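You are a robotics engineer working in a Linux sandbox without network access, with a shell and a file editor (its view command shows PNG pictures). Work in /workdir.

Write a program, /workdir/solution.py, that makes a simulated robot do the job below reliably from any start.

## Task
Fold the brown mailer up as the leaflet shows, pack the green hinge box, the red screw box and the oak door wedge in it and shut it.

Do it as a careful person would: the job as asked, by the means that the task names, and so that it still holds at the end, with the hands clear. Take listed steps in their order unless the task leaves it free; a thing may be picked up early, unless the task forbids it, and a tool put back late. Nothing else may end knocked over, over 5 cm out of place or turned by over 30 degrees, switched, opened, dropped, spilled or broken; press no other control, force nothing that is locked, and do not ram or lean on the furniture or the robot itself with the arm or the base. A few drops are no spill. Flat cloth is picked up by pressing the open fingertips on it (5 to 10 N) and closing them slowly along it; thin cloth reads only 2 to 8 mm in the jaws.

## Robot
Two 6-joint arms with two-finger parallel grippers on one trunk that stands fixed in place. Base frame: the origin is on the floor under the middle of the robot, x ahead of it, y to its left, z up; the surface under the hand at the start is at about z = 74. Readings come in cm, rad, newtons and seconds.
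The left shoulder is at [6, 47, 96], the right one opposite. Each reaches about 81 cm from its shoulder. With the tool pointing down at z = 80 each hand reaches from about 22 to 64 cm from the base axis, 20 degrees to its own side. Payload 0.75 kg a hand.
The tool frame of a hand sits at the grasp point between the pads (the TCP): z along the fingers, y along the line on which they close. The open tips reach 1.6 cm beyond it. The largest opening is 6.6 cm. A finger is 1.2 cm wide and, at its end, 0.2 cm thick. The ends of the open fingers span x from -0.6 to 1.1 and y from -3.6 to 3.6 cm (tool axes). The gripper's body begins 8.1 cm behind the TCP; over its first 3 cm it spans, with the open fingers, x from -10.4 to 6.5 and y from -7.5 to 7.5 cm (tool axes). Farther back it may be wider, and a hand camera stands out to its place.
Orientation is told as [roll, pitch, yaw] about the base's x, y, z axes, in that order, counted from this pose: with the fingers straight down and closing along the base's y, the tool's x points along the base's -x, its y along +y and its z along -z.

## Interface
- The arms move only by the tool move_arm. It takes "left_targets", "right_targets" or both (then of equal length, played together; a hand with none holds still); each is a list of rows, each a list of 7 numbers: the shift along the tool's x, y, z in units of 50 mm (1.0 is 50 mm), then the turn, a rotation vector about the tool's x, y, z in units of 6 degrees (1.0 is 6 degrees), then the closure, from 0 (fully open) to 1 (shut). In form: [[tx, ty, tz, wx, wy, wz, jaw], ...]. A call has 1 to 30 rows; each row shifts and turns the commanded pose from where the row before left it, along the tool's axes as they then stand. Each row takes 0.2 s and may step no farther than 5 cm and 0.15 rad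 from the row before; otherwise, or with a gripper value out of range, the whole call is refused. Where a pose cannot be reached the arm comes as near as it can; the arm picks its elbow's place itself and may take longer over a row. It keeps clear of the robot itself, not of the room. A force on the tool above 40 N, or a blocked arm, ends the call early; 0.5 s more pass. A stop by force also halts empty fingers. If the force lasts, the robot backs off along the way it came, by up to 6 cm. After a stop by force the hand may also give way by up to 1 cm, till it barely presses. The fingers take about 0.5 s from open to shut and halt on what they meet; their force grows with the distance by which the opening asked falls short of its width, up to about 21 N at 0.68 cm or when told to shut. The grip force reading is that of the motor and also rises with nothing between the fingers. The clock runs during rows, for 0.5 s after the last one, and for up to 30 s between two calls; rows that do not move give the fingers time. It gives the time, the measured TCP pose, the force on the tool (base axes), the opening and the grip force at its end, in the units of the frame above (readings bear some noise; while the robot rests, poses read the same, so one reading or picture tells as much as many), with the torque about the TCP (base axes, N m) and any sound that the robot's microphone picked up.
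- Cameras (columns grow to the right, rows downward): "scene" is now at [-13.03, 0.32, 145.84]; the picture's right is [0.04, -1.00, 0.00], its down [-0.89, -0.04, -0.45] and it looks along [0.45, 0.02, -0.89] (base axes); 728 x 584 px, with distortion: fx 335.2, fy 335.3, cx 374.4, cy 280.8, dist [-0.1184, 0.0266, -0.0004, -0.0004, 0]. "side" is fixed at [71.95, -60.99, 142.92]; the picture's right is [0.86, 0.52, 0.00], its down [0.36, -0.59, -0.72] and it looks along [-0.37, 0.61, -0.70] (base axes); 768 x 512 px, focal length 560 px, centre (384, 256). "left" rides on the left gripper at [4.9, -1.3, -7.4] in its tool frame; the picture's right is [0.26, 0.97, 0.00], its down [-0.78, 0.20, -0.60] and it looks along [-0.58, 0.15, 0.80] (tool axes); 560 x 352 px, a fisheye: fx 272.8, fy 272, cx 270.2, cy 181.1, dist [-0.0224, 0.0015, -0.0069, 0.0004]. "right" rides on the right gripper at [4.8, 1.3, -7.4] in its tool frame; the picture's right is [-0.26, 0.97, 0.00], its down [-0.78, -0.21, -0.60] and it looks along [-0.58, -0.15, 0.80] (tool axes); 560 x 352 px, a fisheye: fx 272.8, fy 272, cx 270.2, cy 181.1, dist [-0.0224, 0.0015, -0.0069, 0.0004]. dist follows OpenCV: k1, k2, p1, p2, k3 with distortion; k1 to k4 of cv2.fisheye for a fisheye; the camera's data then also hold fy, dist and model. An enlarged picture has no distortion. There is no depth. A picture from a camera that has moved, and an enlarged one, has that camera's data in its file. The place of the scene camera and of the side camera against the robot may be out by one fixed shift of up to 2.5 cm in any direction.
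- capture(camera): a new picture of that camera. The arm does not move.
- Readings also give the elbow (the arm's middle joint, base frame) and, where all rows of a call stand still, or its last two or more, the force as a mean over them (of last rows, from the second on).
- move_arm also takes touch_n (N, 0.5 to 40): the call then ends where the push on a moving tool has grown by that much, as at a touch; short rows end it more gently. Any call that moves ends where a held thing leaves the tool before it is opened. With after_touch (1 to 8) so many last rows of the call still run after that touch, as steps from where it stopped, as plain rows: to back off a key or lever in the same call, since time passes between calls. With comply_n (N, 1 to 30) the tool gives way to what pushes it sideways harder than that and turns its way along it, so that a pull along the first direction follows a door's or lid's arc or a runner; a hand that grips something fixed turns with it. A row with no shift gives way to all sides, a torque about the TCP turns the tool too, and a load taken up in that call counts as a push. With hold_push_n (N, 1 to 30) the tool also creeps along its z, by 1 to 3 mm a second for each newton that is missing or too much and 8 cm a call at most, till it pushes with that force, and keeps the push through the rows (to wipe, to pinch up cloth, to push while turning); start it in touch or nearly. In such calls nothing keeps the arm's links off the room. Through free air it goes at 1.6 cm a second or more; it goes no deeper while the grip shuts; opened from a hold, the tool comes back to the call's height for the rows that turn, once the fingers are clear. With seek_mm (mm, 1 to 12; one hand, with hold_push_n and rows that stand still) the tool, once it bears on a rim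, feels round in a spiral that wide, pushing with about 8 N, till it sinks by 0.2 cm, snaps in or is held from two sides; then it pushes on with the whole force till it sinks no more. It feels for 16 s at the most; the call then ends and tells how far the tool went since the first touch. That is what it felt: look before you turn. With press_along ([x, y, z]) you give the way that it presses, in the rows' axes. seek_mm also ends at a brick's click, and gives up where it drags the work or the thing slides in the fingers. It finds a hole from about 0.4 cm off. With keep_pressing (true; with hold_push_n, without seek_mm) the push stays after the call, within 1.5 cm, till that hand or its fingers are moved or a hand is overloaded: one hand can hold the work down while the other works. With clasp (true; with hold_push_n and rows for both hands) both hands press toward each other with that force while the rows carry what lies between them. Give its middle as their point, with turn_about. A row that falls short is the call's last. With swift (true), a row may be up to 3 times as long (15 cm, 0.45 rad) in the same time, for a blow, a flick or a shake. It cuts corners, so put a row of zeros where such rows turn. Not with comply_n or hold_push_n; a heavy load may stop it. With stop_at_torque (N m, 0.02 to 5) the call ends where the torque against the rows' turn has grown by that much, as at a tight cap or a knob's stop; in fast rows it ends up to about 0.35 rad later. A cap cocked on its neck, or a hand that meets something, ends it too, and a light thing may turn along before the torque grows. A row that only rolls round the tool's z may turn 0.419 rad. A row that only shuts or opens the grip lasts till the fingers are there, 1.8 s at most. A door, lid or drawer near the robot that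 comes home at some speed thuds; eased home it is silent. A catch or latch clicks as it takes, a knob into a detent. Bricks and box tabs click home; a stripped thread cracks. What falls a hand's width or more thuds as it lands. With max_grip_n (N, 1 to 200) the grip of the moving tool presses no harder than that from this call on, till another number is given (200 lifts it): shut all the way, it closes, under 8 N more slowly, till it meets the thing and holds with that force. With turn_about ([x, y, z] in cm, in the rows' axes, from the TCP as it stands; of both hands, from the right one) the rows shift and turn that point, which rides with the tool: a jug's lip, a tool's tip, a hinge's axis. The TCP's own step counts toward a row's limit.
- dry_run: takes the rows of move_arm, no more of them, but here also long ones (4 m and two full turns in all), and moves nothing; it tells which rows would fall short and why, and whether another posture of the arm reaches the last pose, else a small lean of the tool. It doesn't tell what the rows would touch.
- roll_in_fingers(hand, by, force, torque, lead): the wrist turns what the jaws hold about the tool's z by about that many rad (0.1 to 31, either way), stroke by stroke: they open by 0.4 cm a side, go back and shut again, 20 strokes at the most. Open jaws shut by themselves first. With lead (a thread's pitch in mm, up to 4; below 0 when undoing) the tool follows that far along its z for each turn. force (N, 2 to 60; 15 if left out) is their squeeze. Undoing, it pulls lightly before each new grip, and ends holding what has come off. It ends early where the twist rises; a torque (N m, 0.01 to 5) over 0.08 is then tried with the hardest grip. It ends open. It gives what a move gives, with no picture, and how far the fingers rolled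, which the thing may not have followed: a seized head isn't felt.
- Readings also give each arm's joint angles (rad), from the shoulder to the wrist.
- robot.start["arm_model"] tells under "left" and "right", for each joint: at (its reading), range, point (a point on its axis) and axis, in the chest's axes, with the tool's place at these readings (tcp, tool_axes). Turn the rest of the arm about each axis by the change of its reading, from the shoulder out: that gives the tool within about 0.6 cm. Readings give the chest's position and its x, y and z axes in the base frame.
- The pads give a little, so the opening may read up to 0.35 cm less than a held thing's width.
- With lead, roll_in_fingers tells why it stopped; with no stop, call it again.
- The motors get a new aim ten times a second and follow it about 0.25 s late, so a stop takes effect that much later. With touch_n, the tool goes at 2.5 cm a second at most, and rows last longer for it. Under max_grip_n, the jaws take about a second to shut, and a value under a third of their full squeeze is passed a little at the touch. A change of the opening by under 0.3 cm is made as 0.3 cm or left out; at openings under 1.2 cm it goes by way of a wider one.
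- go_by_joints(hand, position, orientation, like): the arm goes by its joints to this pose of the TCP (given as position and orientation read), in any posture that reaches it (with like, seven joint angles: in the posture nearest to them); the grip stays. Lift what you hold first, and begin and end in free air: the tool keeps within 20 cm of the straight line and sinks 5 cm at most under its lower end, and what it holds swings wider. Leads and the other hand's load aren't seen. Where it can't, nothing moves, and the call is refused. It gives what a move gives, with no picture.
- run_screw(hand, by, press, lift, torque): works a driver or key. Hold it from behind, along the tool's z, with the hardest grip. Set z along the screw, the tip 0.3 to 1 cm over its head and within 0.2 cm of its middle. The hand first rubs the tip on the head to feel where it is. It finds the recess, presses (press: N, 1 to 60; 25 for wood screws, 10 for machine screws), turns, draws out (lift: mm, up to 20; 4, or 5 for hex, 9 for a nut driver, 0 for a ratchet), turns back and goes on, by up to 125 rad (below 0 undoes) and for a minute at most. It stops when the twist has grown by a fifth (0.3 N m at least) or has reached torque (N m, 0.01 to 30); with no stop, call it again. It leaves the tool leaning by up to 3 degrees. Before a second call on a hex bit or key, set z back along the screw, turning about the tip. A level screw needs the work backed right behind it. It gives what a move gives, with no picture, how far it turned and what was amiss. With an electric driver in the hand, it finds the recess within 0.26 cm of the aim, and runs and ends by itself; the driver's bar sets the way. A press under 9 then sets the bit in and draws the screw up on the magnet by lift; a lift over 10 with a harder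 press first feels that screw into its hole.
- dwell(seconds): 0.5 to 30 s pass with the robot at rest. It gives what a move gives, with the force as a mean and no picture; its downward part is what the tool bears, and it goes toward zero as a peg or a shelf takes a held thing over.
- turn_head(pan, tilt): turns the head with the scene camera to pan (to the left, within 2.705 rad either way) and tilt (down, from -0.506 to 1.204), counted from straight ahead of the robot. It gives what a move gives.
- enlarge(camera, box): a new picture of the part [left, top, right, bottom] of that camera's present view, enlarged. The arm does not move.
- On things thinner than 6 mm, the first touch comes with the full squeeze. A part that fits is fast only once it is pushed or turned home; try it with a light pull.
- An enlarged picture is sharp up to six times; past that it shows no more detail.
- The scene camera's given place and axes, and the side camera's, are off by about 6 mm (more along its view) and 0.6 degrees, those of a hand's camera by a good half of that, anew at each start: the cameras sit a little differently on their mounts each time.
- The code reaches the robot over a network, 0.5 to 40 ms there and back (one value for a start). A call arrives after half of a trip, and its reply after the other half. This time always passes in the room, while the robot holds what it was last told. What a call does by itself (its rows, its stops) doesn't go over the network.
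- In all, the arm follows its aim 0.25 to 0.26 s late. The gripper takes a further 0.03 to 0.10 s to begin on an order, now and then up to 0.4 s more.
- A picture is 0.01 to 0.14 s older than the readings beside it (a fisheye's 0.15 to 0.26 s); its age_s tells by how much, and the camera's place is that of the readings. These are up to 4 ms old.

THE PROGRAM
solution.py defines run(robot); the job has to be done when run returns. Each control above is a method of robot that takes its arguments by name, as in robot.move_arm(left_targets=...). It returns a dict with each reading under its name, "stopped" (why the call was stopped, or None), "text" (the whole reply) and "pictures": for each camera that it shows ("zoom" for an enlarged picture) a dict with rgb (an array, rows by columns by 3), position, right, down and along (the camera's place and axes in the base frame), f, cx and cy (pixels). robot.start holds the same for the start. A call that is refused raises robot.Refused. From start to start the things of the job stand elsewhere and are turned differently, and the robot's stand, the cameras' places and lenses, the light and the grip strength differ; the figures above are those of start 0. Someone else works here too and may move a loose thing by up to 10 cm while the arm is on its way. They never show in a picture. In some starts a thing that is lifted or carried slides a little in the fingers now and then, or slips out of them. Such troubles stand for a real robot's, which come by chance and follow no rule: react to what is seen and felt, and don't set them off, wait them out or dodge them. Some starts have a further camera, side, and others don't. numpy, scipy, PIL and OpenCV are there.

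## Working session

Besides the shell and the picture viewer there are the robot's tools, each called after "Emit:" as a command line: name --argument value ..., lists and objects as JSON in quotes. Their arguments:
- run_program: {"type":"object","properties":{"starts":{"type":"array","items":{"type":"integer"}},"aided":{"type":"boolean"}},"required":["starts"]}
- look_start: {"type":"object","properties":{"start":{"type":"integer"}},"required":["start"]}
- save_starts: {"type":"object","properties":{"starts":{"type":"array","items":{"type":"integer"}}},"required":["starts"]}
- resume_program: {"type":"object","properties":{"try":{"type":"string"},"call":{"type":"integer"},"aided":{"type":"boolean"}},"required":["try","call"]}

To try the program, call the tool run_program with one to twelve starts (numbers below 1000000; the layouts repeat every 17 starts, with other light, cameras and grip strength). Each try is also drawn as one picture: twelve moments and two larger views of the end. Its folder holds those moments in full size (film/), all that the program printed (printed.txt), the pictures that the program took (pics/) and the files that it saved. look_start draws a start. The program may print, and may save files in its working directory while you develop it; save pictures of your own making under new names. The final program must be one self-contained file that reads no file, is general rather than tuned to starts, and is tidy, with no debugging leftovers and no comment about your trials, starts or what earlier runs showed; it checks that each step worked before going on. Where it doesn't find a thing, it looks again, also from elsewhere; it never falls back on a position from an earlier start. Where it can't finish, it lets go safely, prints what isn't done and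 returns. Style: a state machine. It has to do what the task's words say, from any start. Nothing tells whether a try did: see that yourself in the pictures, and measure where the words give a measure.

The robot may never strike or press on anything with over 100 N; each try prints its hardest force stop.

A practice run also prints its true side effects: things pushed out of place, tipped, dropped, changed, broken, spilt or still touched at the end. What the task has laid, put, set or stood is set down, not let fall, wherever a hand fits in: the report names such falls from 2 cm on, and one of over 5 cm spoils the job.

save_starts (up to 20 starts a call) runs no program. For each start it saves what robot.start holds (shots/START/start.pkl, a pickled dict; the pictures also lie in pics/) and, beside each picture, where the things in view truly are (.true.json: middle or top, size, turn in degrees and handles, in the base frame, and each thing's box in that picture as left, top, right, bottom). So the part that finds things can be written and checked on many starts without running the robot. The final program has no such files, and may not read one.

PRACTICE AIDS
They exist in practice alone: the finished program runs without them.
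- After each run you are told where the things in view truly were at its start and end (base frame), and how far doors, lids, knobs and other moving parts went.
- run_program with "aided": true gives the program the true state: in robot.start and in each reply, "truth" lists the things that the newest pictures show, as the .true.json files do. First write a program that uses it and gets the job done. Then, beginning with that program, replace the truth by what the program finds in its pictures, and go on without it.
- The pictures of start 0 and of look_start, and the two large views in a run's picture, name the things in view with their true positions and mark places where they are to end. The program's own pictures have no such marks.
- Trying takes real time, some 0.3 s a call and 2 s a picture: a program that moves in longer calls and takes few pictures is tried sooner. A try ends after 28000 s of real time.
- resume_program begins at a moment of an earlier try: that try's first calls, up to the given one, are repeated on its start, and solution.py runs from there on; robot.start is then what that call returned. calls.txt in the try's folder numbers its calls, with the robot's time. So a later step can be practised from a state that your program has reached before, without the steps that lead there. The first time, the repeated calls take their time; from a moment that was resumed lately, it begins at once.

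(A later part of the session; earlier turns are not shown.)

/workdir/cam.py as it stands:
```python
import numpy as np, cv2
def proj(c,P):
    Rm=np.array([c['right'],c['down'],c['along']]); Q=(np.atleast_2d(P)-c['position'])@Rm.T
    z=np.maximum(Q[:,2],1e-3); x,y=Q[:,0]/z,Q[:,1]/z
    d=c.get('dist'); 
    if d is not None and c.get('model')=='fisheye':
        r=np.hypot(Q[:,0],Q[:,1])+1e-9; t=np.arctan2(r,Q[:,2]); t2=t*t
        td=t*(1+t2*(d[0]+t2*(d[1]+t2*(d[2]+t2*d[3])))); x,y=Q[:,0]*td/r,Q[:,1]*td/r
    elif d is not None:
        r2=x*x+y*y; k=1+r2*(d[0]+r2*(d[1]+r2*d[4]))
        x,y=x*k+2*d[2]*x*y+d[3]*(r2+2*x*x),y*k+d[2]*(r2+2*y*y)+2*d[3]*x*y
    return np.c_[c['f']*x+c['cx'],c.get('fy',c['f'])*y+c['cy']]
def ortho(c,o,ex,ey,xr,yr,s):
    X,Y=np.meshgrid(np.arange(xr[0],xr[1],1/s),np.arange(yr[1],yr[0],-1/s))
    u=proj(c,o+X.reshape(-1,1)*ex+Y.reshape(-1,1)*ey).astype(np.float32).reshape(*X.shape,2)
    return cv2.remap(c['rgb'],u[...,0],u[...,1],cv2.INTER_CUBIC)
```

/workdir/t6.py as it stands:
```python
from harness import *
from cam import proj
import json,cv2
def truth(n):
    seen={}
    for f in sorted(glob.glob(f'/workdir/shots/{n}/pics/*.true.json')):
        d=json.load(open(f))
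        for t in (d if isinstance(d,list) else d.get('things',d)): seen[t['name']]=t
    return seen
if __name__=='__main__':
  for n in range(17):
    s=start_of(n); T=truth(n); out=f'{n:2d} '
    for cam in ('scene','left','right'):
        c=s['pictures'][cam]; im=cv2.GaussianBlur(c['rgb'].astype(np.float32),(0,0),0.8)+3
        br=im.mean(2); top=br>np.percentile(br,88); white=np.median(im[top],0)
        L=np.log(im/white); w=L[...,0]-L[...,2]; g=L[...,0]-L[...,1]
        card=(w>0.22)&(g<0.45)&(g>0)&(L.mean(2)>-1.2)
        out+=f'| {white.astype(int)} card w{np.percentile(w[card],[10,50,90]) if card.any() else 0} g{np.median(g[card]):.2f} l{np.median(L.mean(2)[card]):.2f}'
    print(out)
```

```bash
cd /workdir && cat harness.py && cat v/s061.py && cat t9.py t10.py
```

```text
"""Development harness: loads src/p*.py into one namespace, counts calls, checkpoints, dry runs."""
import glob,pickle,sys,types,os,copy
import numpy as np
S=types.ModuleType('S'); sys.modules['S']=S
for f in sorted(glob.glob('/workdir/src/p*.py')): exec(compile(open(f).read(),f,'exec'),S.__dict__)
globals().update({k:v for k,v in S.__dict__.items() if not k.startswith('__')})
np.set_printoptions(precision=2,suppress=True,linewidth=200)
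OFF6={'left':np.radians([1.52,1.15,-1.28,-4.35,0.06,1.9]),'right':np.radians([0.51,-1.16,1.42,0.95,-3.31,1.96])}
SH={'left ':'l','right ':'r','outer wall':'O','inner wall':'I','wall top':'T','front ear':'FE','back ear':'BE','lid wing':'W','front wall':'F','back wall':'B','tuck flap':'TK'}
def short(n):
    for a,c in SH.items(): n=n.replace(a,c)
    return n
class Spy:
    """Wraps the robot: counts calls, keeps the truth."""
    def __init__(s,robot,n=0):
        s.r=robot; s.start=robot.start; s.n=n; s.truth={}; s.Refused=getattr(robot,'Refused',Exception); s.log=[]; s.upd(robot.start)
    def upd(s,r):
        s.last=r
        if 't' in r: s.t=r['t']
        for t in r.get('truth') or []: s.truth[t['name'].replace('brown mailer ','')]=t
        s.seen={t['name'].replace('brown mailer ','') for t in r.get('truth') or []}
    def __getattr__(s,k):
        f=getattr(s.r,k)
        def g(**kw):
            r=f(**kw); s.n+=1; s.upd(r)
            for key in r:
                if 'sound' in key or 'hear' in key or 'reach' in key: print('   *',s.n,key,r[key])
            if 0 and any(w in r.get('text','').lower() for w in ('click','sound','thud','heard')): print('   * TEXT',[l for l in r['text'].split('\n') if any(w in l.lower() for w in ('click','sound','thud','heard'))])
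            if r.get('stopped'): print('   *',s.n,r['stopped'][:90])
            return r
        return g
    def mailer(s):
        m=s.truth['brown mailer']; b=s.truth.get('back wall')
        yaw=m['yaw']
        ax=[t['axis'] for k,t in s.truth.items() if k in s.seen and k in('back wall','lid','tuck flap')]
        if ax: yaw=np.degrees(np.arctan2(ax[0][1],ax[0][0]))
        return Mailer(m['centre'][0],m['centre'][1],yaw,{k:t['now'] for k,t in s.truth.items() if 'now' in t})
    def ang(s):
        a=' '.join(f"{short(k)}{'=' if k in s.seen else '~'}{t['now']:.0f}" for k,t in sorted(s.truth.items(),key=lambda x:short(x[0])) if 'now' in t and abs(t['now'])>1.5 and not (abs(t['now']-90)<1.5 and short(k)[0] in 'lr' and short(k)[1:]!='W' and 'lid'!=k))
        m=s.truth.get('brown mailer')
        return a+(f" |{m['centre']} {m['yaw']:.0f} t{m['tilt']}" if m else '')
# ---- clearance model
def boxpts(x,y,z,n=3):
    return np.array([(a,b,c) for a in np.linspace(*x,n) for b in np.linspace(*y,n if y[1]-y[0]<8 else 9) for c in np.linspace(*z,n)])
def grip_pts(hand,gap):
    out={}; f=[]
    zs=np.linspace(1.6,-7,13)
    for z in zs:
        xl=np.interp(-z,[-1.6,5.2,7],[-0.5,-2.7,-2]); xh=np.interp(-z,[-1.6,3.5,5,7],[0.5,1.55,2.75,1.8])
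        yo=np.interp(-z,[-1.6,3.4,5.5],[0.15,2.3,2.55]); yi=np.interp(-z,[-1.6,6.5],[0,0.65])
        f+=[(x,s*(y+gap/2),z) for x in (xl,xh) for y in (yi,yo) for s in (1,-1)]
    f=np.array(f); out['tip']=f[f[:,2]>0]; out['finger']=f[f[:,2]<=0]
    out['rail']=boxpts((-1.8,1.8),(-7.5,7.5),(-9.8,-7))
    s=SIGN[hand]; out['cube']=boxpts((3.8,6.1),(1.3*s-1.2,1.3*s+1.2),(-8.7,-6.7))
    out['d405']=np.vstack([boxpts((-10.4,-6),(-2.1,2.1),(-13.7,-9.2)),boxpts((-6,-2),(-1.5,1.5),(-13,-10.5))])
    out['motor']=np.vstack([boxpts((-2.2,2.2),(-3,3),(-15,-9.8)),boxpts((-2.5,2.5),(-2.8,2.8),(-22,-15))])
    return out
def arm_pts(arm,q,gap):
    p,R,Jm,P=arm.chain(q); out={k:v@R.T+p for k,v in grip_pts(arm.name,gap).items()}
    ring=boxpts((-2.2,2.2),(-2.2,2.2),(-2.2,2.2),2)
    out['forearm']=np.vstack([ring+P[2]+(P[4]-P[2])*t for t in np.linspace(0,1,10)])
    return out
def poly_dist(P,turn,shift,outline):
    L=(P-shift)@turn; c=outline[:,:2].astype(np.float32)
    a=c[None]; b=np.roll(c,-1,0)[None]; x=L[:,None,:2]; d=b-a
    t=np.clip(((x-a)*d).sum(2)/(d*d).sum(2),0,1); e=np.linalg.norm(x-a-t[...,None]*d,axis=2).min(1)
    cr=((a[...,1]>x[...,1])!=(b[...,1]>x[...,1]))&(x[...,0]<d[...,0]*(x[...,1]-a[...,1])/(d[...,1]+1e-12)+a[...,0])
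    e[cr.sum(1)%2==1]=0
    return np.hypot(e,L[:,2]-0.15)-0.15
def clear(arms,qs,gaps,M=None,foot=62,ignore=()):
    from scipy.spatial import cKDTree
    res={}; pts={h:arm_pts(arms[h],qs[h],gaps[h]) for h in qs}
    for h in pts:
        for k,P in pts[h].items():
            n=h[0]+'.'+k
            if k not in('tip','finger'): res[n,'table']=P[:,2].min()-74
            dx,dz=P[:,0]-17.5,P[:,2]-83
            res[n,'deck']=np.where((dx>0)&(dz>0),np.hypot(dx,dz),np.maximum(dx,dz)).min()
            res[n,'leaflet']=np.maximum((foot-P[:,0])*cos(30)+(P[:,2]-74)*sin(30),P[:,1]-14).min()
            if M is not None:
                for name,(t,s) in M.frames().items():
                    if k in('tip',) or any(i in name for i in ignore): continue
                    if abs(t[2,2])>0.999 and abs(s[2]-74)<0.05: continue
                    res[n,short(name)]=poly_dist(P,t,s,PANELS[name].outline).min()
    if len(pts)==2:
        T=cKDTree(np.vstack(list(pts['right'].values())))
        for k,P in pts['left'].items(): res['l.'+k,'right arm']=T.query(P)[0].min()-0.5
    return res
def report(res,lim=1.2):
    return ' '.join(f'{a}/{b}={v:.1f}' for (a,b),v in sorted(res.items(),key=lambda x:x[1]) if v<lim)
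def start_of(n): return pickle.load(open(f'/workdir/shots/{n}/start.pkl','rb'))
def arms_of(n=6): s=start_of(n); return {h:Arm(h,s) for h in HANDS}
def probe(M,ways,lim=1.2,foot=62,ignore=(),arms=arms_of(),tag=''):
    qs={h:arms[h].posture(w) for h,w in ways.items()}
    if any(q is None for q in qs.values()): print(tag,'NO POSTURE',qs); return
    print(tag,*[f'{h[0]}{q}' for h,q in qs.items()],report(clear(arms,qs,{h:w.gap for h,w in ways.items()},M,foot,ignore),lim))
# ---- experiments
from cam import proj as _proj
class Exp:
    """Scratch experiment context with checkpoints."""
    def __init__(s,robot,ck=None,sn=6):
        s.sn=sn
        if ck is None:
            s.spy=Spy(robot); s.b=Body(s.spy)
            for h in HANDS: s.b.arms[h].__dict__.update(pickle.load(open('/workdir/cal6.pkl','rb'))[h]); s.b.arms[h].restart()
        else:
            d=pickle.load(open(glob.glob(f'/workdir/runs/{ck[0]:03d}_*/ck_{ck[1]}.pkl')[0],'rb'))
            s.spy=Spy(robot,d['n']); s.spy.truth={**d['truth'],**s.spy.truth}; s.b=Body.__new__(Body); s.b.robot=s.spy; s.b.arms=d['arms']
            s.spy.t=d['t']
            for a in s.b.arms.values(): a.__dict__.setdefault('give',a.chain(a.q)[2][:3].T@a.push/100/JOINT_STIFFNESS)
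            assert abs(robot.start.get('t',d['t'])-d['t'])<0.3,(robot.start['t'],d['t'],d['n'])
        s.cams=start_of(sn)['pictures']
    def ck(s,name):
        pickle.dump(dict(n=s.spy.n,t=s.spy.t,truth=s.spy.truth,arms=s.b.arms),open(f'ck_{name}.pkl','wb')); print('CK',name,s.spy.n)
    def view(s,cam,at,half=100):
        c=s.cams[cam]; u=_proj(c,np.array(at,float))[0]; H,W=c['rgb'].shape[:2]; hy=half*H/W
        u=np.clip(u,[half,hy],[W-half,H-hy]); s.b.picture(cam,[u[0]-half,u[1]-hy,u[0]+half,u[1]+hy])
    def look(s,cam='scene'):
        s.b.picture(cam); return s.spy.mailer()
    def rep(s,tag,M=None,h=None,finger=None):
        x=''
        if h: a=s.b.arms[h]; x=f'{M.tip(a,finger)} F{a.force@M.axes} w{a.width:.1f}'
        print(tag,x,s.spy.ang())
    def park(s,*hands):
        s.b.swing({h:[Way(vec(33,-SIGN[h]*36,93),aim(0,90),FULL_GAP,NO_PUSH)] for h in hands or HANDS})

    def land(s,M,spots):
        """spots: hand -> (tip, axes, gap, finger). Returns the stall heights."""
        b=s.b; z={}
        def way(h,dz): t,A,g,f=spots[h]; return M.way(h,vec(*t)+[0,0,dz],A,g,f)
        b.move({h:[way(h,1.2)] for h in spots},step=1.5)
        for d in (0.1,0.5,0.9,1.3):
            todo=[h for h in spots if h not in z]
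            if not todo: break
            b.move({h:[way(h,-d)] for h in todo},step=0.5)
            for h in todo:
                got=M.tip(b.arms[h],spots[h][3])[2]
                if got-(spots[h][0][2]-d)>0.35: z[h]=got; print('  land',h,spots[h][0],'err %.2f'%(got-spots[h][0][2]),'d',d,'F',b.arms[h].force)
        return z
    def hold(s,M,h,tip,A,gap,F=12):
        z=s.land(M,{h:(tip,A,gap,None)})[h]
        s.b.move({h:[M.way(h,(tip[0],tip[1],z),A,gap,push=(0,0,-F))]})

    def drag(s,M,G,F=7,tip=(9,2,0.3)):
        b=s.b; A=aim(180,80); up=vec(0,0,6); tip=vec(*tip)
        b.swing({h:[M.way(h,tip+up,A)] for h in HANDS})
        z=s.land(M,{h:(tip,A,0,None) for h in HANDS})
        b.move({h:[M.way(h,(*tip[:2],z[h]),A,push=(0,0,-F))] for h in HANDS})
        b.move({h:[G.way(h,(*tip[:2],z[h]),A,push=(0,0,-F))] for h in HANDS},step=1,turn_step=0.05)
        b.move({h:[G.way(h,tip+up,A)] for h in HANDS})
    def flip(s,h,M,spot,hold,lift):
        pass
def table(rows,step=5):
    rows=np.array(rows,float); ts=np.r_[np.arange(rows[0,0],rows[-1,0],step),rows[-1,0]]
    return np.array([np.interp(ts,rows[:,0],c) for c in rows.T]).T
_play=Body.play
def _checked(s,paths,**kw):
    n=max(len(p) for p in paths.values()); worst={}
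    for k in sorted(set(range(0,n,2))|{n-1}):
        qs={h:paths[h][min(k,len(paths[h])-1)][0] if h in paths else s.arms[h].q for h in HANDS}
        gs={h:paths[h][min(k,len(paths[h])-1)][1] if h in paths else s.arms[h].gap for h in HANDS}
        for key,v in clear(s.arms,qs,gs,None,FOOT[0]).items(): worst[key]=min(worst.get(key,9),v)
    r=report(worst,0.5)
    if r: print('   ! call',getattr(s.robot,'n',0)+1,r)
    return _play(s,paths,**kw)
FOOT=[62]
Body.play=_checked
def _go(s,goals):
    import time; t=time.process_time()
    room=Room(s.b); room.mailer=s.spy.mailer(); room.leaflet_x=FOOT[0]; room.travel(goals)
    t=time.process_time()-t
    if t>3: print('   travel cpu %.1f'%t)
Exp.go=_go
Exp.park=lambda s,*hands: s.go({h:parked(h) for h in hands or HANDS})
def _mailer(s):
    m=s.truth['brown mailer']; yaw=m['yaw']
    ys=[np.degrees(np.arctan2(t['axis'][1],t['axis'][0])) for k,t in s.truth.items() if k in s.seen and k in('back wall','lid','tuck flap')]
    pv={k:np.array(t['pivot']) for k,t in s.truth.items() if k in s.seen and k.endswith('outer wall')}
    if len(pv)==2: d=pv['right outer wall']-pv['left outer wall']; ys.append(np.degrees(np.arctan2(d[1],d[0])))
    yaw+=np.clip(np.mean([wrap(y-yaw) for y in ys]+[0]),-0.5,0.5)
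    return Mailer(m['centre'][0],m['centre'][1],yaw,{k:t['now'] for k,t in s.truth.items() if 'now' in t})
Spy.mailer=_mailer
import sys; sys.path.insert(0,'/workdir')
from harness import *
import itertools
VIEWS=[((0,-15,13.5),(60,90,-45)),((9,-4,6.5),(270,70,-135)),((12.5,2,6.5),(210,50,-135)),((14,8.5,7.5),(150,35,135)),((24.5,-1.5,7.5),(240,35,90)),((24,-7,7.5),(210,35,90)),((29,-6,9),(180,70,0)),((1.5,2,6.5),(150,70,-135)),((11,-10.5,16),(120,35,135)),((4,10.5,7.5),(90,35,135)),((5,11,6.5),(90,50,-135)),((15.5,0,6.5),(30,50,-135))]
def run(robot):
    spy=Spy(robot); b=Body(spy); room=Room(b); room.floor=TABLE_Z+2.5; data=[]
    room.travel({h:parked(h) for h in HANDS})
    b.note(spy.turn_head(pan=0,tilt=0.95))
    pic=b.picture('scene'); m=Match(pic,shrink=2); cam=Camera(pic); sc=lambda x:m.overlap(cam,Mailer(*x))
    G=sorted(itertools.product(range(22,60,5),range(-25,26,5),range(-180,180,20)),key=sc)[-6:]
    x=max((climb(sc,vec(*g),(2.5,2.5,10),3) for g in G),key=sc); M=Mailer(*x); print(x)
    data.append(dict(kind='scene',pic=pic,truth=dict(spy.truth),x=x))
    u=cam.project(np.vstack(list(M.outlines().values()))); lo,hi=u.min(0)-12,u.max(0)+12
    data.append(dict(kind='zoom',pic=b.picture('scene',[*lo,*hi])))
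    c=M.origin+M.axes@vec(0,6,0); C=Mailer(38+np.clip(c[0]-44,-4,4),np.clip(c[1],-6,6),-90)
    for h in HANDS:
        a=b.arms[h]
        for t,o in VIEWS:
            try: room.travel({h:C.way(h,t,aim(*o),FULL_GAP)})
            except Trouble as ex: print('skip',h,t,ex); continue
            q0=a.q_read.copy(); b.note(spy.dwell(seconds=0.5)); pic=b.picture(h)
            data.append(dict(kind='hand',h=h,q=a.q_read.copy(),q0=q0,qw=a.q.copy(),pose=a.pose_read,cmd=a.command,force=a.force,pic=pic,truth=dict(spy.truth)))
        room.travel({h:parked(h)})
    data.append(dict(kind='zoom',pic=b.picture('scene',[*lo,*hi]),truth=dict(spy.truth)))
    pickle.dump((robot.start,data),open('data.pkl','wb'))
from harness import *
import itertools,time,cv2
from t6 import truth
def place_camera(pic,cam,M,turns,spread):
    m=Match(pic,shrink=4); model=lambda x:(cam.moved(x),M); sc=lambda x:m.overlap(*model(x))
    x=max((vec(0,0,0,*r) for r in itertools.product(turns,repeat=3)),key=sc)
    x=climb(sc,x,(0.6,0.6,0.6,1.5,1.5,1.5),2)
    x,m.cov=m.refine(model,x,np.zeros(6),spread,(16,10,6,4,3))
    return cam.moved(x),m.agreement(*model(x)),x,m
def draw(pic,m,cam,M):
    im=pic['rgb'][...,::-1].copy(); _,px,n=m.contour(cam,M); d,f=m.edges(px,n,3)
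    for p,ff in zip(px,f): cv2.circle(im,tuple(np.clip(p,-9,2000).round().astype(int).tolist()),2,(0,200,0) if ff else (0,0,255),-1)
    return im
if __name__=='__main__':
  for n in map(int,sys.argv[1:]):
    start,data=pickle.load(open(f'runs/061_start{n}/data.pkl','rb')); t=time.time()
    pic=data[1]['pic']; m=Match(pic); cam=Camera(pic); x0=data[0]['x']
    x,_=m.refine(lambda x:(cam,Mailer(*x)),x0,x0,vec(2,2,3),(16,10,6)); M=Mailer(*x)
    cs,ag,xs,m=place_camera(pic,cam,M,[0],vec(1.5,1.5,1.5,.6,.6,.6)); print(n,x,ag,xs,pic['rgb'].shape)
    ims=[cv2.resize(draw(pic,m,cs,M),(560,352))]; out=[]
    for d in data[2:-1]:
        c,ag,xx,m=place_camera(d['pic'],Camera(d['pic']),M,range(-12,13,4),vec(4,4,4,8,8,8)); print(ag,end='')
        ims.append(draw(d['pic'],m,c,M)); out.append(dict(h=d['h'],q=d['q'],pose=d['pose'],cam=(c.place,c.axes),cam0=(Camera(d['pic']).place,Camera(d['pic']).axes),ag=ag,cov=m.cov,qw=d['qw'],cmd=d['cmd']))
    print(time.time()-t); pickle.dump((start['arm_model'],x,(cs.place,cs.axes),out),open(f'v/cal{n}.pkl','wb'))
    cv2.imwrite(f'v/c{n}.png',cv2.resize(np.vstack([np.hstack(ims[i:i+5]) for i in range(0,25,5)]),None,fx=.6,fy=.6,interpolation=cv2.INTER_AREA))
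from harness import *
from t6 import truth
def grav(a,q):
    p,R,Jm,P=a.chain(q); A=Jm[3:].T
    pts=[(1,(P[1]+P[2])/2+0.2*(P[2]-P[1]),0.8),(2,(P[2]+P[3])/2,0.4),(3,(P[3]+P[4])/2,0.35),(4,(P[4]+P[5])/2,0.12),(5,p+R@[-1.5,0,-10],0.6)]
    return np.array([sum(A[i]@np.cross(c-P[i],[0,0,-9.81*m])/100 for l,c,m in pts if l>=i) for i in range(6)])
def solve(n,use,show=False,drop=None):
    start,_=pickle.load(open(f'runs/061_start{n}/data.pkl','rb')) if n not in ST else (ST[n],0); ST[n]=start
    _,x,cs,out=pickle.load(open(f'v/cal{n}.pkl','rb')); arms={h:Arm(h,start) for h in HANDS}; M=Mailer(*x)
    out=[d for d in out if d['ag'][1]<0.3*d['ag'][0]]
    for d in out:
        a=arms[d['h']]; pr,Rr=d['pose']; d['mount']=Rr.T@(d['cam0'][0]-pr),Rr.T@d['cam0'][1]; d['g']=grav(a,d['q'])
        d['W']=np.linalg.cholesky(np.linalg.inv(d['cov']*2+np.diag([.04]*3+[.12]*3)**2)).T; d['fk']=a.chain(d['q'])[:2]
    w=lambda k,s:[s if k in use else 1e-4]
    sp=np.r_[[3]*6,[0.2]*3,[0.35]*3,w('t',0.3)*3,w('g',0.7)*3,w('G',0.5)*3,w('f',0.7)*6]
    def f(z,E=None):
        res=[]; B=z[-4:]; Z=about_z(B[3]); SC=1+z[-5]/100
        for d in out:
            k=HANDS.index(d['h'])*len(sp); y=z[k:k+len(sp)]; a=arms[d['h']]; q=d['q']
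            p,R=a.chain(q+np.radians(y[:6]+y[15:21]*(q-USUAL_POSTURE)+y[21:27]*d['g']))[:2]
            if 'r' in use: p=p+d['pose'][0]-d['fk'][0]; R=R@d['fk'][1].T@d['pose'][1]
            pc=p+y[12:15]+R@(d['mount'][0]+y[6:9]); Rc=R@rot(np.radians(y[9:12]))@d['mount'][1]
            pc=Z.T@(pc-M.origin-B[:3])/SC+M.origin; Rc=Z.T@Rc
            e=np.r_[pc-d['cam'][0],np.degrees(unrot(Rc@d['cam'][1].T))]; res+=list(d['W']@e)
            if E is not None: E.append(np.r_[e[:3]+np.cross(np.radians(e[3:]),R@(vec(0,0,1.6)-d['mount'][0])),e[3:]])
        return np.r_[res,z/np.r_[sp,sp,w('s',2),2,2,1,1.5]]
    r=least_squares(f,np.zeros(2*len(sp)+5),x_scale=np.r_[sp,sp,w('s',2),2,2,1,1.5],loss='soft_l1',f_scale=2); E=[]; z=r.x; res=f(z,E); E=np.array(E); T=truth(n)['brown mailer']
    print(n,repr(use),'cost %.0f'%r.cost,'rms',np.sqrt((E**2).mean(0)),'blank err',x+z[[-4,-3,-1]]-[*T['centre'][:2],T['yaw']],'dz %.2f sc %.2f'%(z[-2],z[-5]))
    if show:
        for k in (0,1): y=z[k*len(sp):][:len(sp)]; print('    off',y[:6],'mount',y[6:12],'sh',y[12:15],'gain',y[15:21],'f',y[21:27])
    return z,E
ST={}
if __name__=='__main__':
  for n in (6,1,3,8,13,16):
    for use in ('s','ts','tgGs'): solve(n,use,use=='tgGs')
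```

```bash
cd /workdir && cat t11.py t12.py t8.py t6.py | head -150
```

```text
from harness import *
from collections import defaultdict
R=defaultdict(list)
for n in (6,1,3,8,13,16):
    start,data=pickle.load(open(f'runs/061_start{n}/data.pkl','rb')); _,x,cs,out=pickle.load(open(f'v/cal{n}.pkl','rb')); M=Mailer(*x)
    for kind,pic,c,ag in [('z',data[1]['pic'],cs,(1,0))]+[('h',d['pic'],o['cam'],o['ag']) for d,o in zip(data[2:],out)]:
        if ag[1]>0.2*ag[0]: continue
        m=Match(pic); cam=Camera(pic,*c); mk,px,nn=m.contour(cam,M); d,f=m.edges(px,nn,4)
        P=mk.placed(M); J=np.stack([((cam.project(P+0.05*M.axes[:,k])-px)*nn).sum(1)/0.05 for k in (0,1)],1); sc=np.linalg.norm(J,axis=1)
        for p,k,dd,s,j,ff in zip(mk.points,mk.panels,d,sc,J,f):
            if ff and s>8:
                nm=list(PANELS)[k]; o=PANELS[nm].outline[:,:2]; a=o; b=np.roll(o,-1,0); i=np.argmin(np.linalg.norm(p[:2]-a,axis=1)+np.linalg.norm(p[:2]-b,axis=1)-np.linalg.norm(a-b,axis=1))
                key=tuple(sorted([(abs(float(a[i][0])),float(a[i][1])),(abs(float(b[i][0])),float(b[i][1]))])); R[key,kind].append((dd/s,dd,p[2]))
for key in sorted({k for k,_ in R}):
    z,h=np.array(R[key,'z']),np.array(R[key,'h'])
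    if len(h)>20: print(key,'zoom %.2f'%np.median(z[:,0]) if len(z) else '','hand %.2f'%np.median(h[:,0]),len(h),'top %.2f bot %.2f'%(np.median(h[h[:,2]>0.1,0]),np.median(h[h[:,2]<0.1,0])))
from harness import *
from t6 import truth
from collections import defaultdict
import cv2
D=defaultdict(list)
for n in range(17):
    T=truth(n); m=T['brown mailer']; Z=about_z(m['yaw'])
    ax=[t['axis'] for k,t in T.items() if k.endswith(('back wall',' lid','tuck flap'))]
    for k,t in T.items():
        if 'pivot' in t:
            f=lambda p:((np.array(p)-m['centre'])@Z)[:2]
            g=lambda v:[abs(v[0]),v[1]]
            D[k.replace('brown mailer ','').replace('left ','').replace('right ','')].append(np.r_[g(f(t['centre'])),g(f(t['pivot'])),g(f(t['handles'][0])) if 'handles' in t else [0,0]])
for k,v in D.items(): print(k,len(v),np.mean(v,0))
# rectified mean picture
acc=0;W=0; s=20
X,Y=np.meshgrid(np.arange(-24,24,1/s),np.arange(30,-13,-1/s))
for n in (6,1,3,8,16):
    start,data=pickle.load(open(f'runs/061_start{n}/data.pkl','rb')); _,x,cs,out=pickle.load(open(f'v/cal{n}.pkl','rb')); M=Mailer(*x)
    for pic,c,ag in [(d['pic'],o['cam'],o['ag']) for d,o in zip(data[2:],out)]:
        if ag[1]>0.1*ag[0] or ag[0]<90: continue
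        cam=Camera(pic,*c); P=np.c_[X.ravel(),Y.ravel(),np.full(X.size,0.3)]@M.axes.T+M.origin; u=cam.project(P).astype(np.float32).reshape(*X.shape,2)
        col=Colours(pic['rgb']); v=P-cam.place; dist=np.linalg.norm(v,axis=1); w=((-v[:,2]/dist)**3/dist**2).reshape(X.shape)
        ok=cv2.erode((col.light>-0.9).astype(np.uint8),np.ones((7,7))); w=w*cv2.remap(ok,u[...,0],u[...,1],0)*((v@cam.axes[:,2]/dist)>0.5).reshape(X.shape)
        acc=acc+w*cv2.remap(col.light,u[...,0],u[...,1],1); W=W+w
im=acc/(W+1e-9); np.save('v/mean.npy',im)
def mins(p,c):
    from scipy.ndimage import gaussian_filter1d as g
    d=g(p,10)-g(p,2.5); return [(round(float(c[i]),2),round(float(d[i]),3)) for i in range(1,len(d)-1) if d[i]>0.008 and d[i]>=d[i-1] and d[i]>d[i+1]]
print(mins(im[(np.abs(Y[:,0])<1.5)].mean(0),X[0])); print(mins(im[(np.abs(Y[:,0]-17.5)<2)].mean(0),X[0])); print(mins(im[:,(np.abs(X[0])<6)&(np.abs(X[0])>2)].mean(1),Y[:,0]))
cv2.imwrite('v/a.png',np.clip((im+0.8)*300,0,255).astype(np.uint8))
from harness import *
from t6 import truth
import itertools,time,cv2
def find(pic):
    m=Match(pic,shrink=2); cam=Camera(pic); sc=lambda x:m.overlap(cam,Mailer(*x))
    G=sorted(itertools.product(range(22,60,5),range(-25,26,5),range(-180,180,20)),key=sc)[-6:]
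    return max((climb(sc,vec(*g),(2.5,2.5,10),3) for g in G),key=sc),m
ims=[]
for n in range(17):
    p=start_of(n)['pictures']['scene']; t=time.time(); x,m=find(p); T=truth(n)['brown mailer']
    print(n,x-[*T['centre'][:2],T['yaw']],m.agreement(Camera(p),Mailer(*x)),'%.1f'%(time.time()-t))
    if n<4:
        for cam in ('scene','left'):
            c=Colours(start_of(n)['pictures'][cam]['rgb']); im=np.zeros((*c.card.shape,3),np.uint8); im[c.table]=200; im[c.card]=(40,120,200); im[c.red]=(0,0,255); im[c.green]=(0,255,0); ims.append(cv2.resize(im,(480,360)))
cv2.imwrite('v/a.png',np.vstack([np.hstack(ims[i:i+4]) for i in (0,4)]))
from harness import *
from cam import proj
import json,cv2
def truth(n):
    seen={}
    for f in sorted(glob.glob(f'/workdir/shots/{n}/pics/*.true.json')):
        d=json.load(open(f))
        for t in (d if isinstance(d,list) else d.get('things',d)): seen[t['name']]=t
    return seen
if __name__=='__main__':
  for n in range(17):
    s=start_of(n); T=truth(n); out=f'{n:2d} '
    for cam in ('scene','left','right'):
        c=s['pictures'][cam]; im=cv2.GaussianBlur(c['rgb'].astype(np.float32),(0,0),0.8)+3
        br=im.mean(2); top=br>np.percentile(br,88); white=np.median(im[top],0)
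        L=np.log(im/white); w=L[...,0]-L[...,2]; g=L[...,0]-L[...,1]
        card=(w>0.22)&(g<0.45)&(g>0)&(L.mean(2)>-1.2)
        out+=f'| {white.astype(int)} card w{np.percentile(w[card],[10,50,90]) if card.any() else 0} g{np.median(g[card]):.2f} l{np.median(L.mean(2)[card]):.2f}'
    print(out)
```

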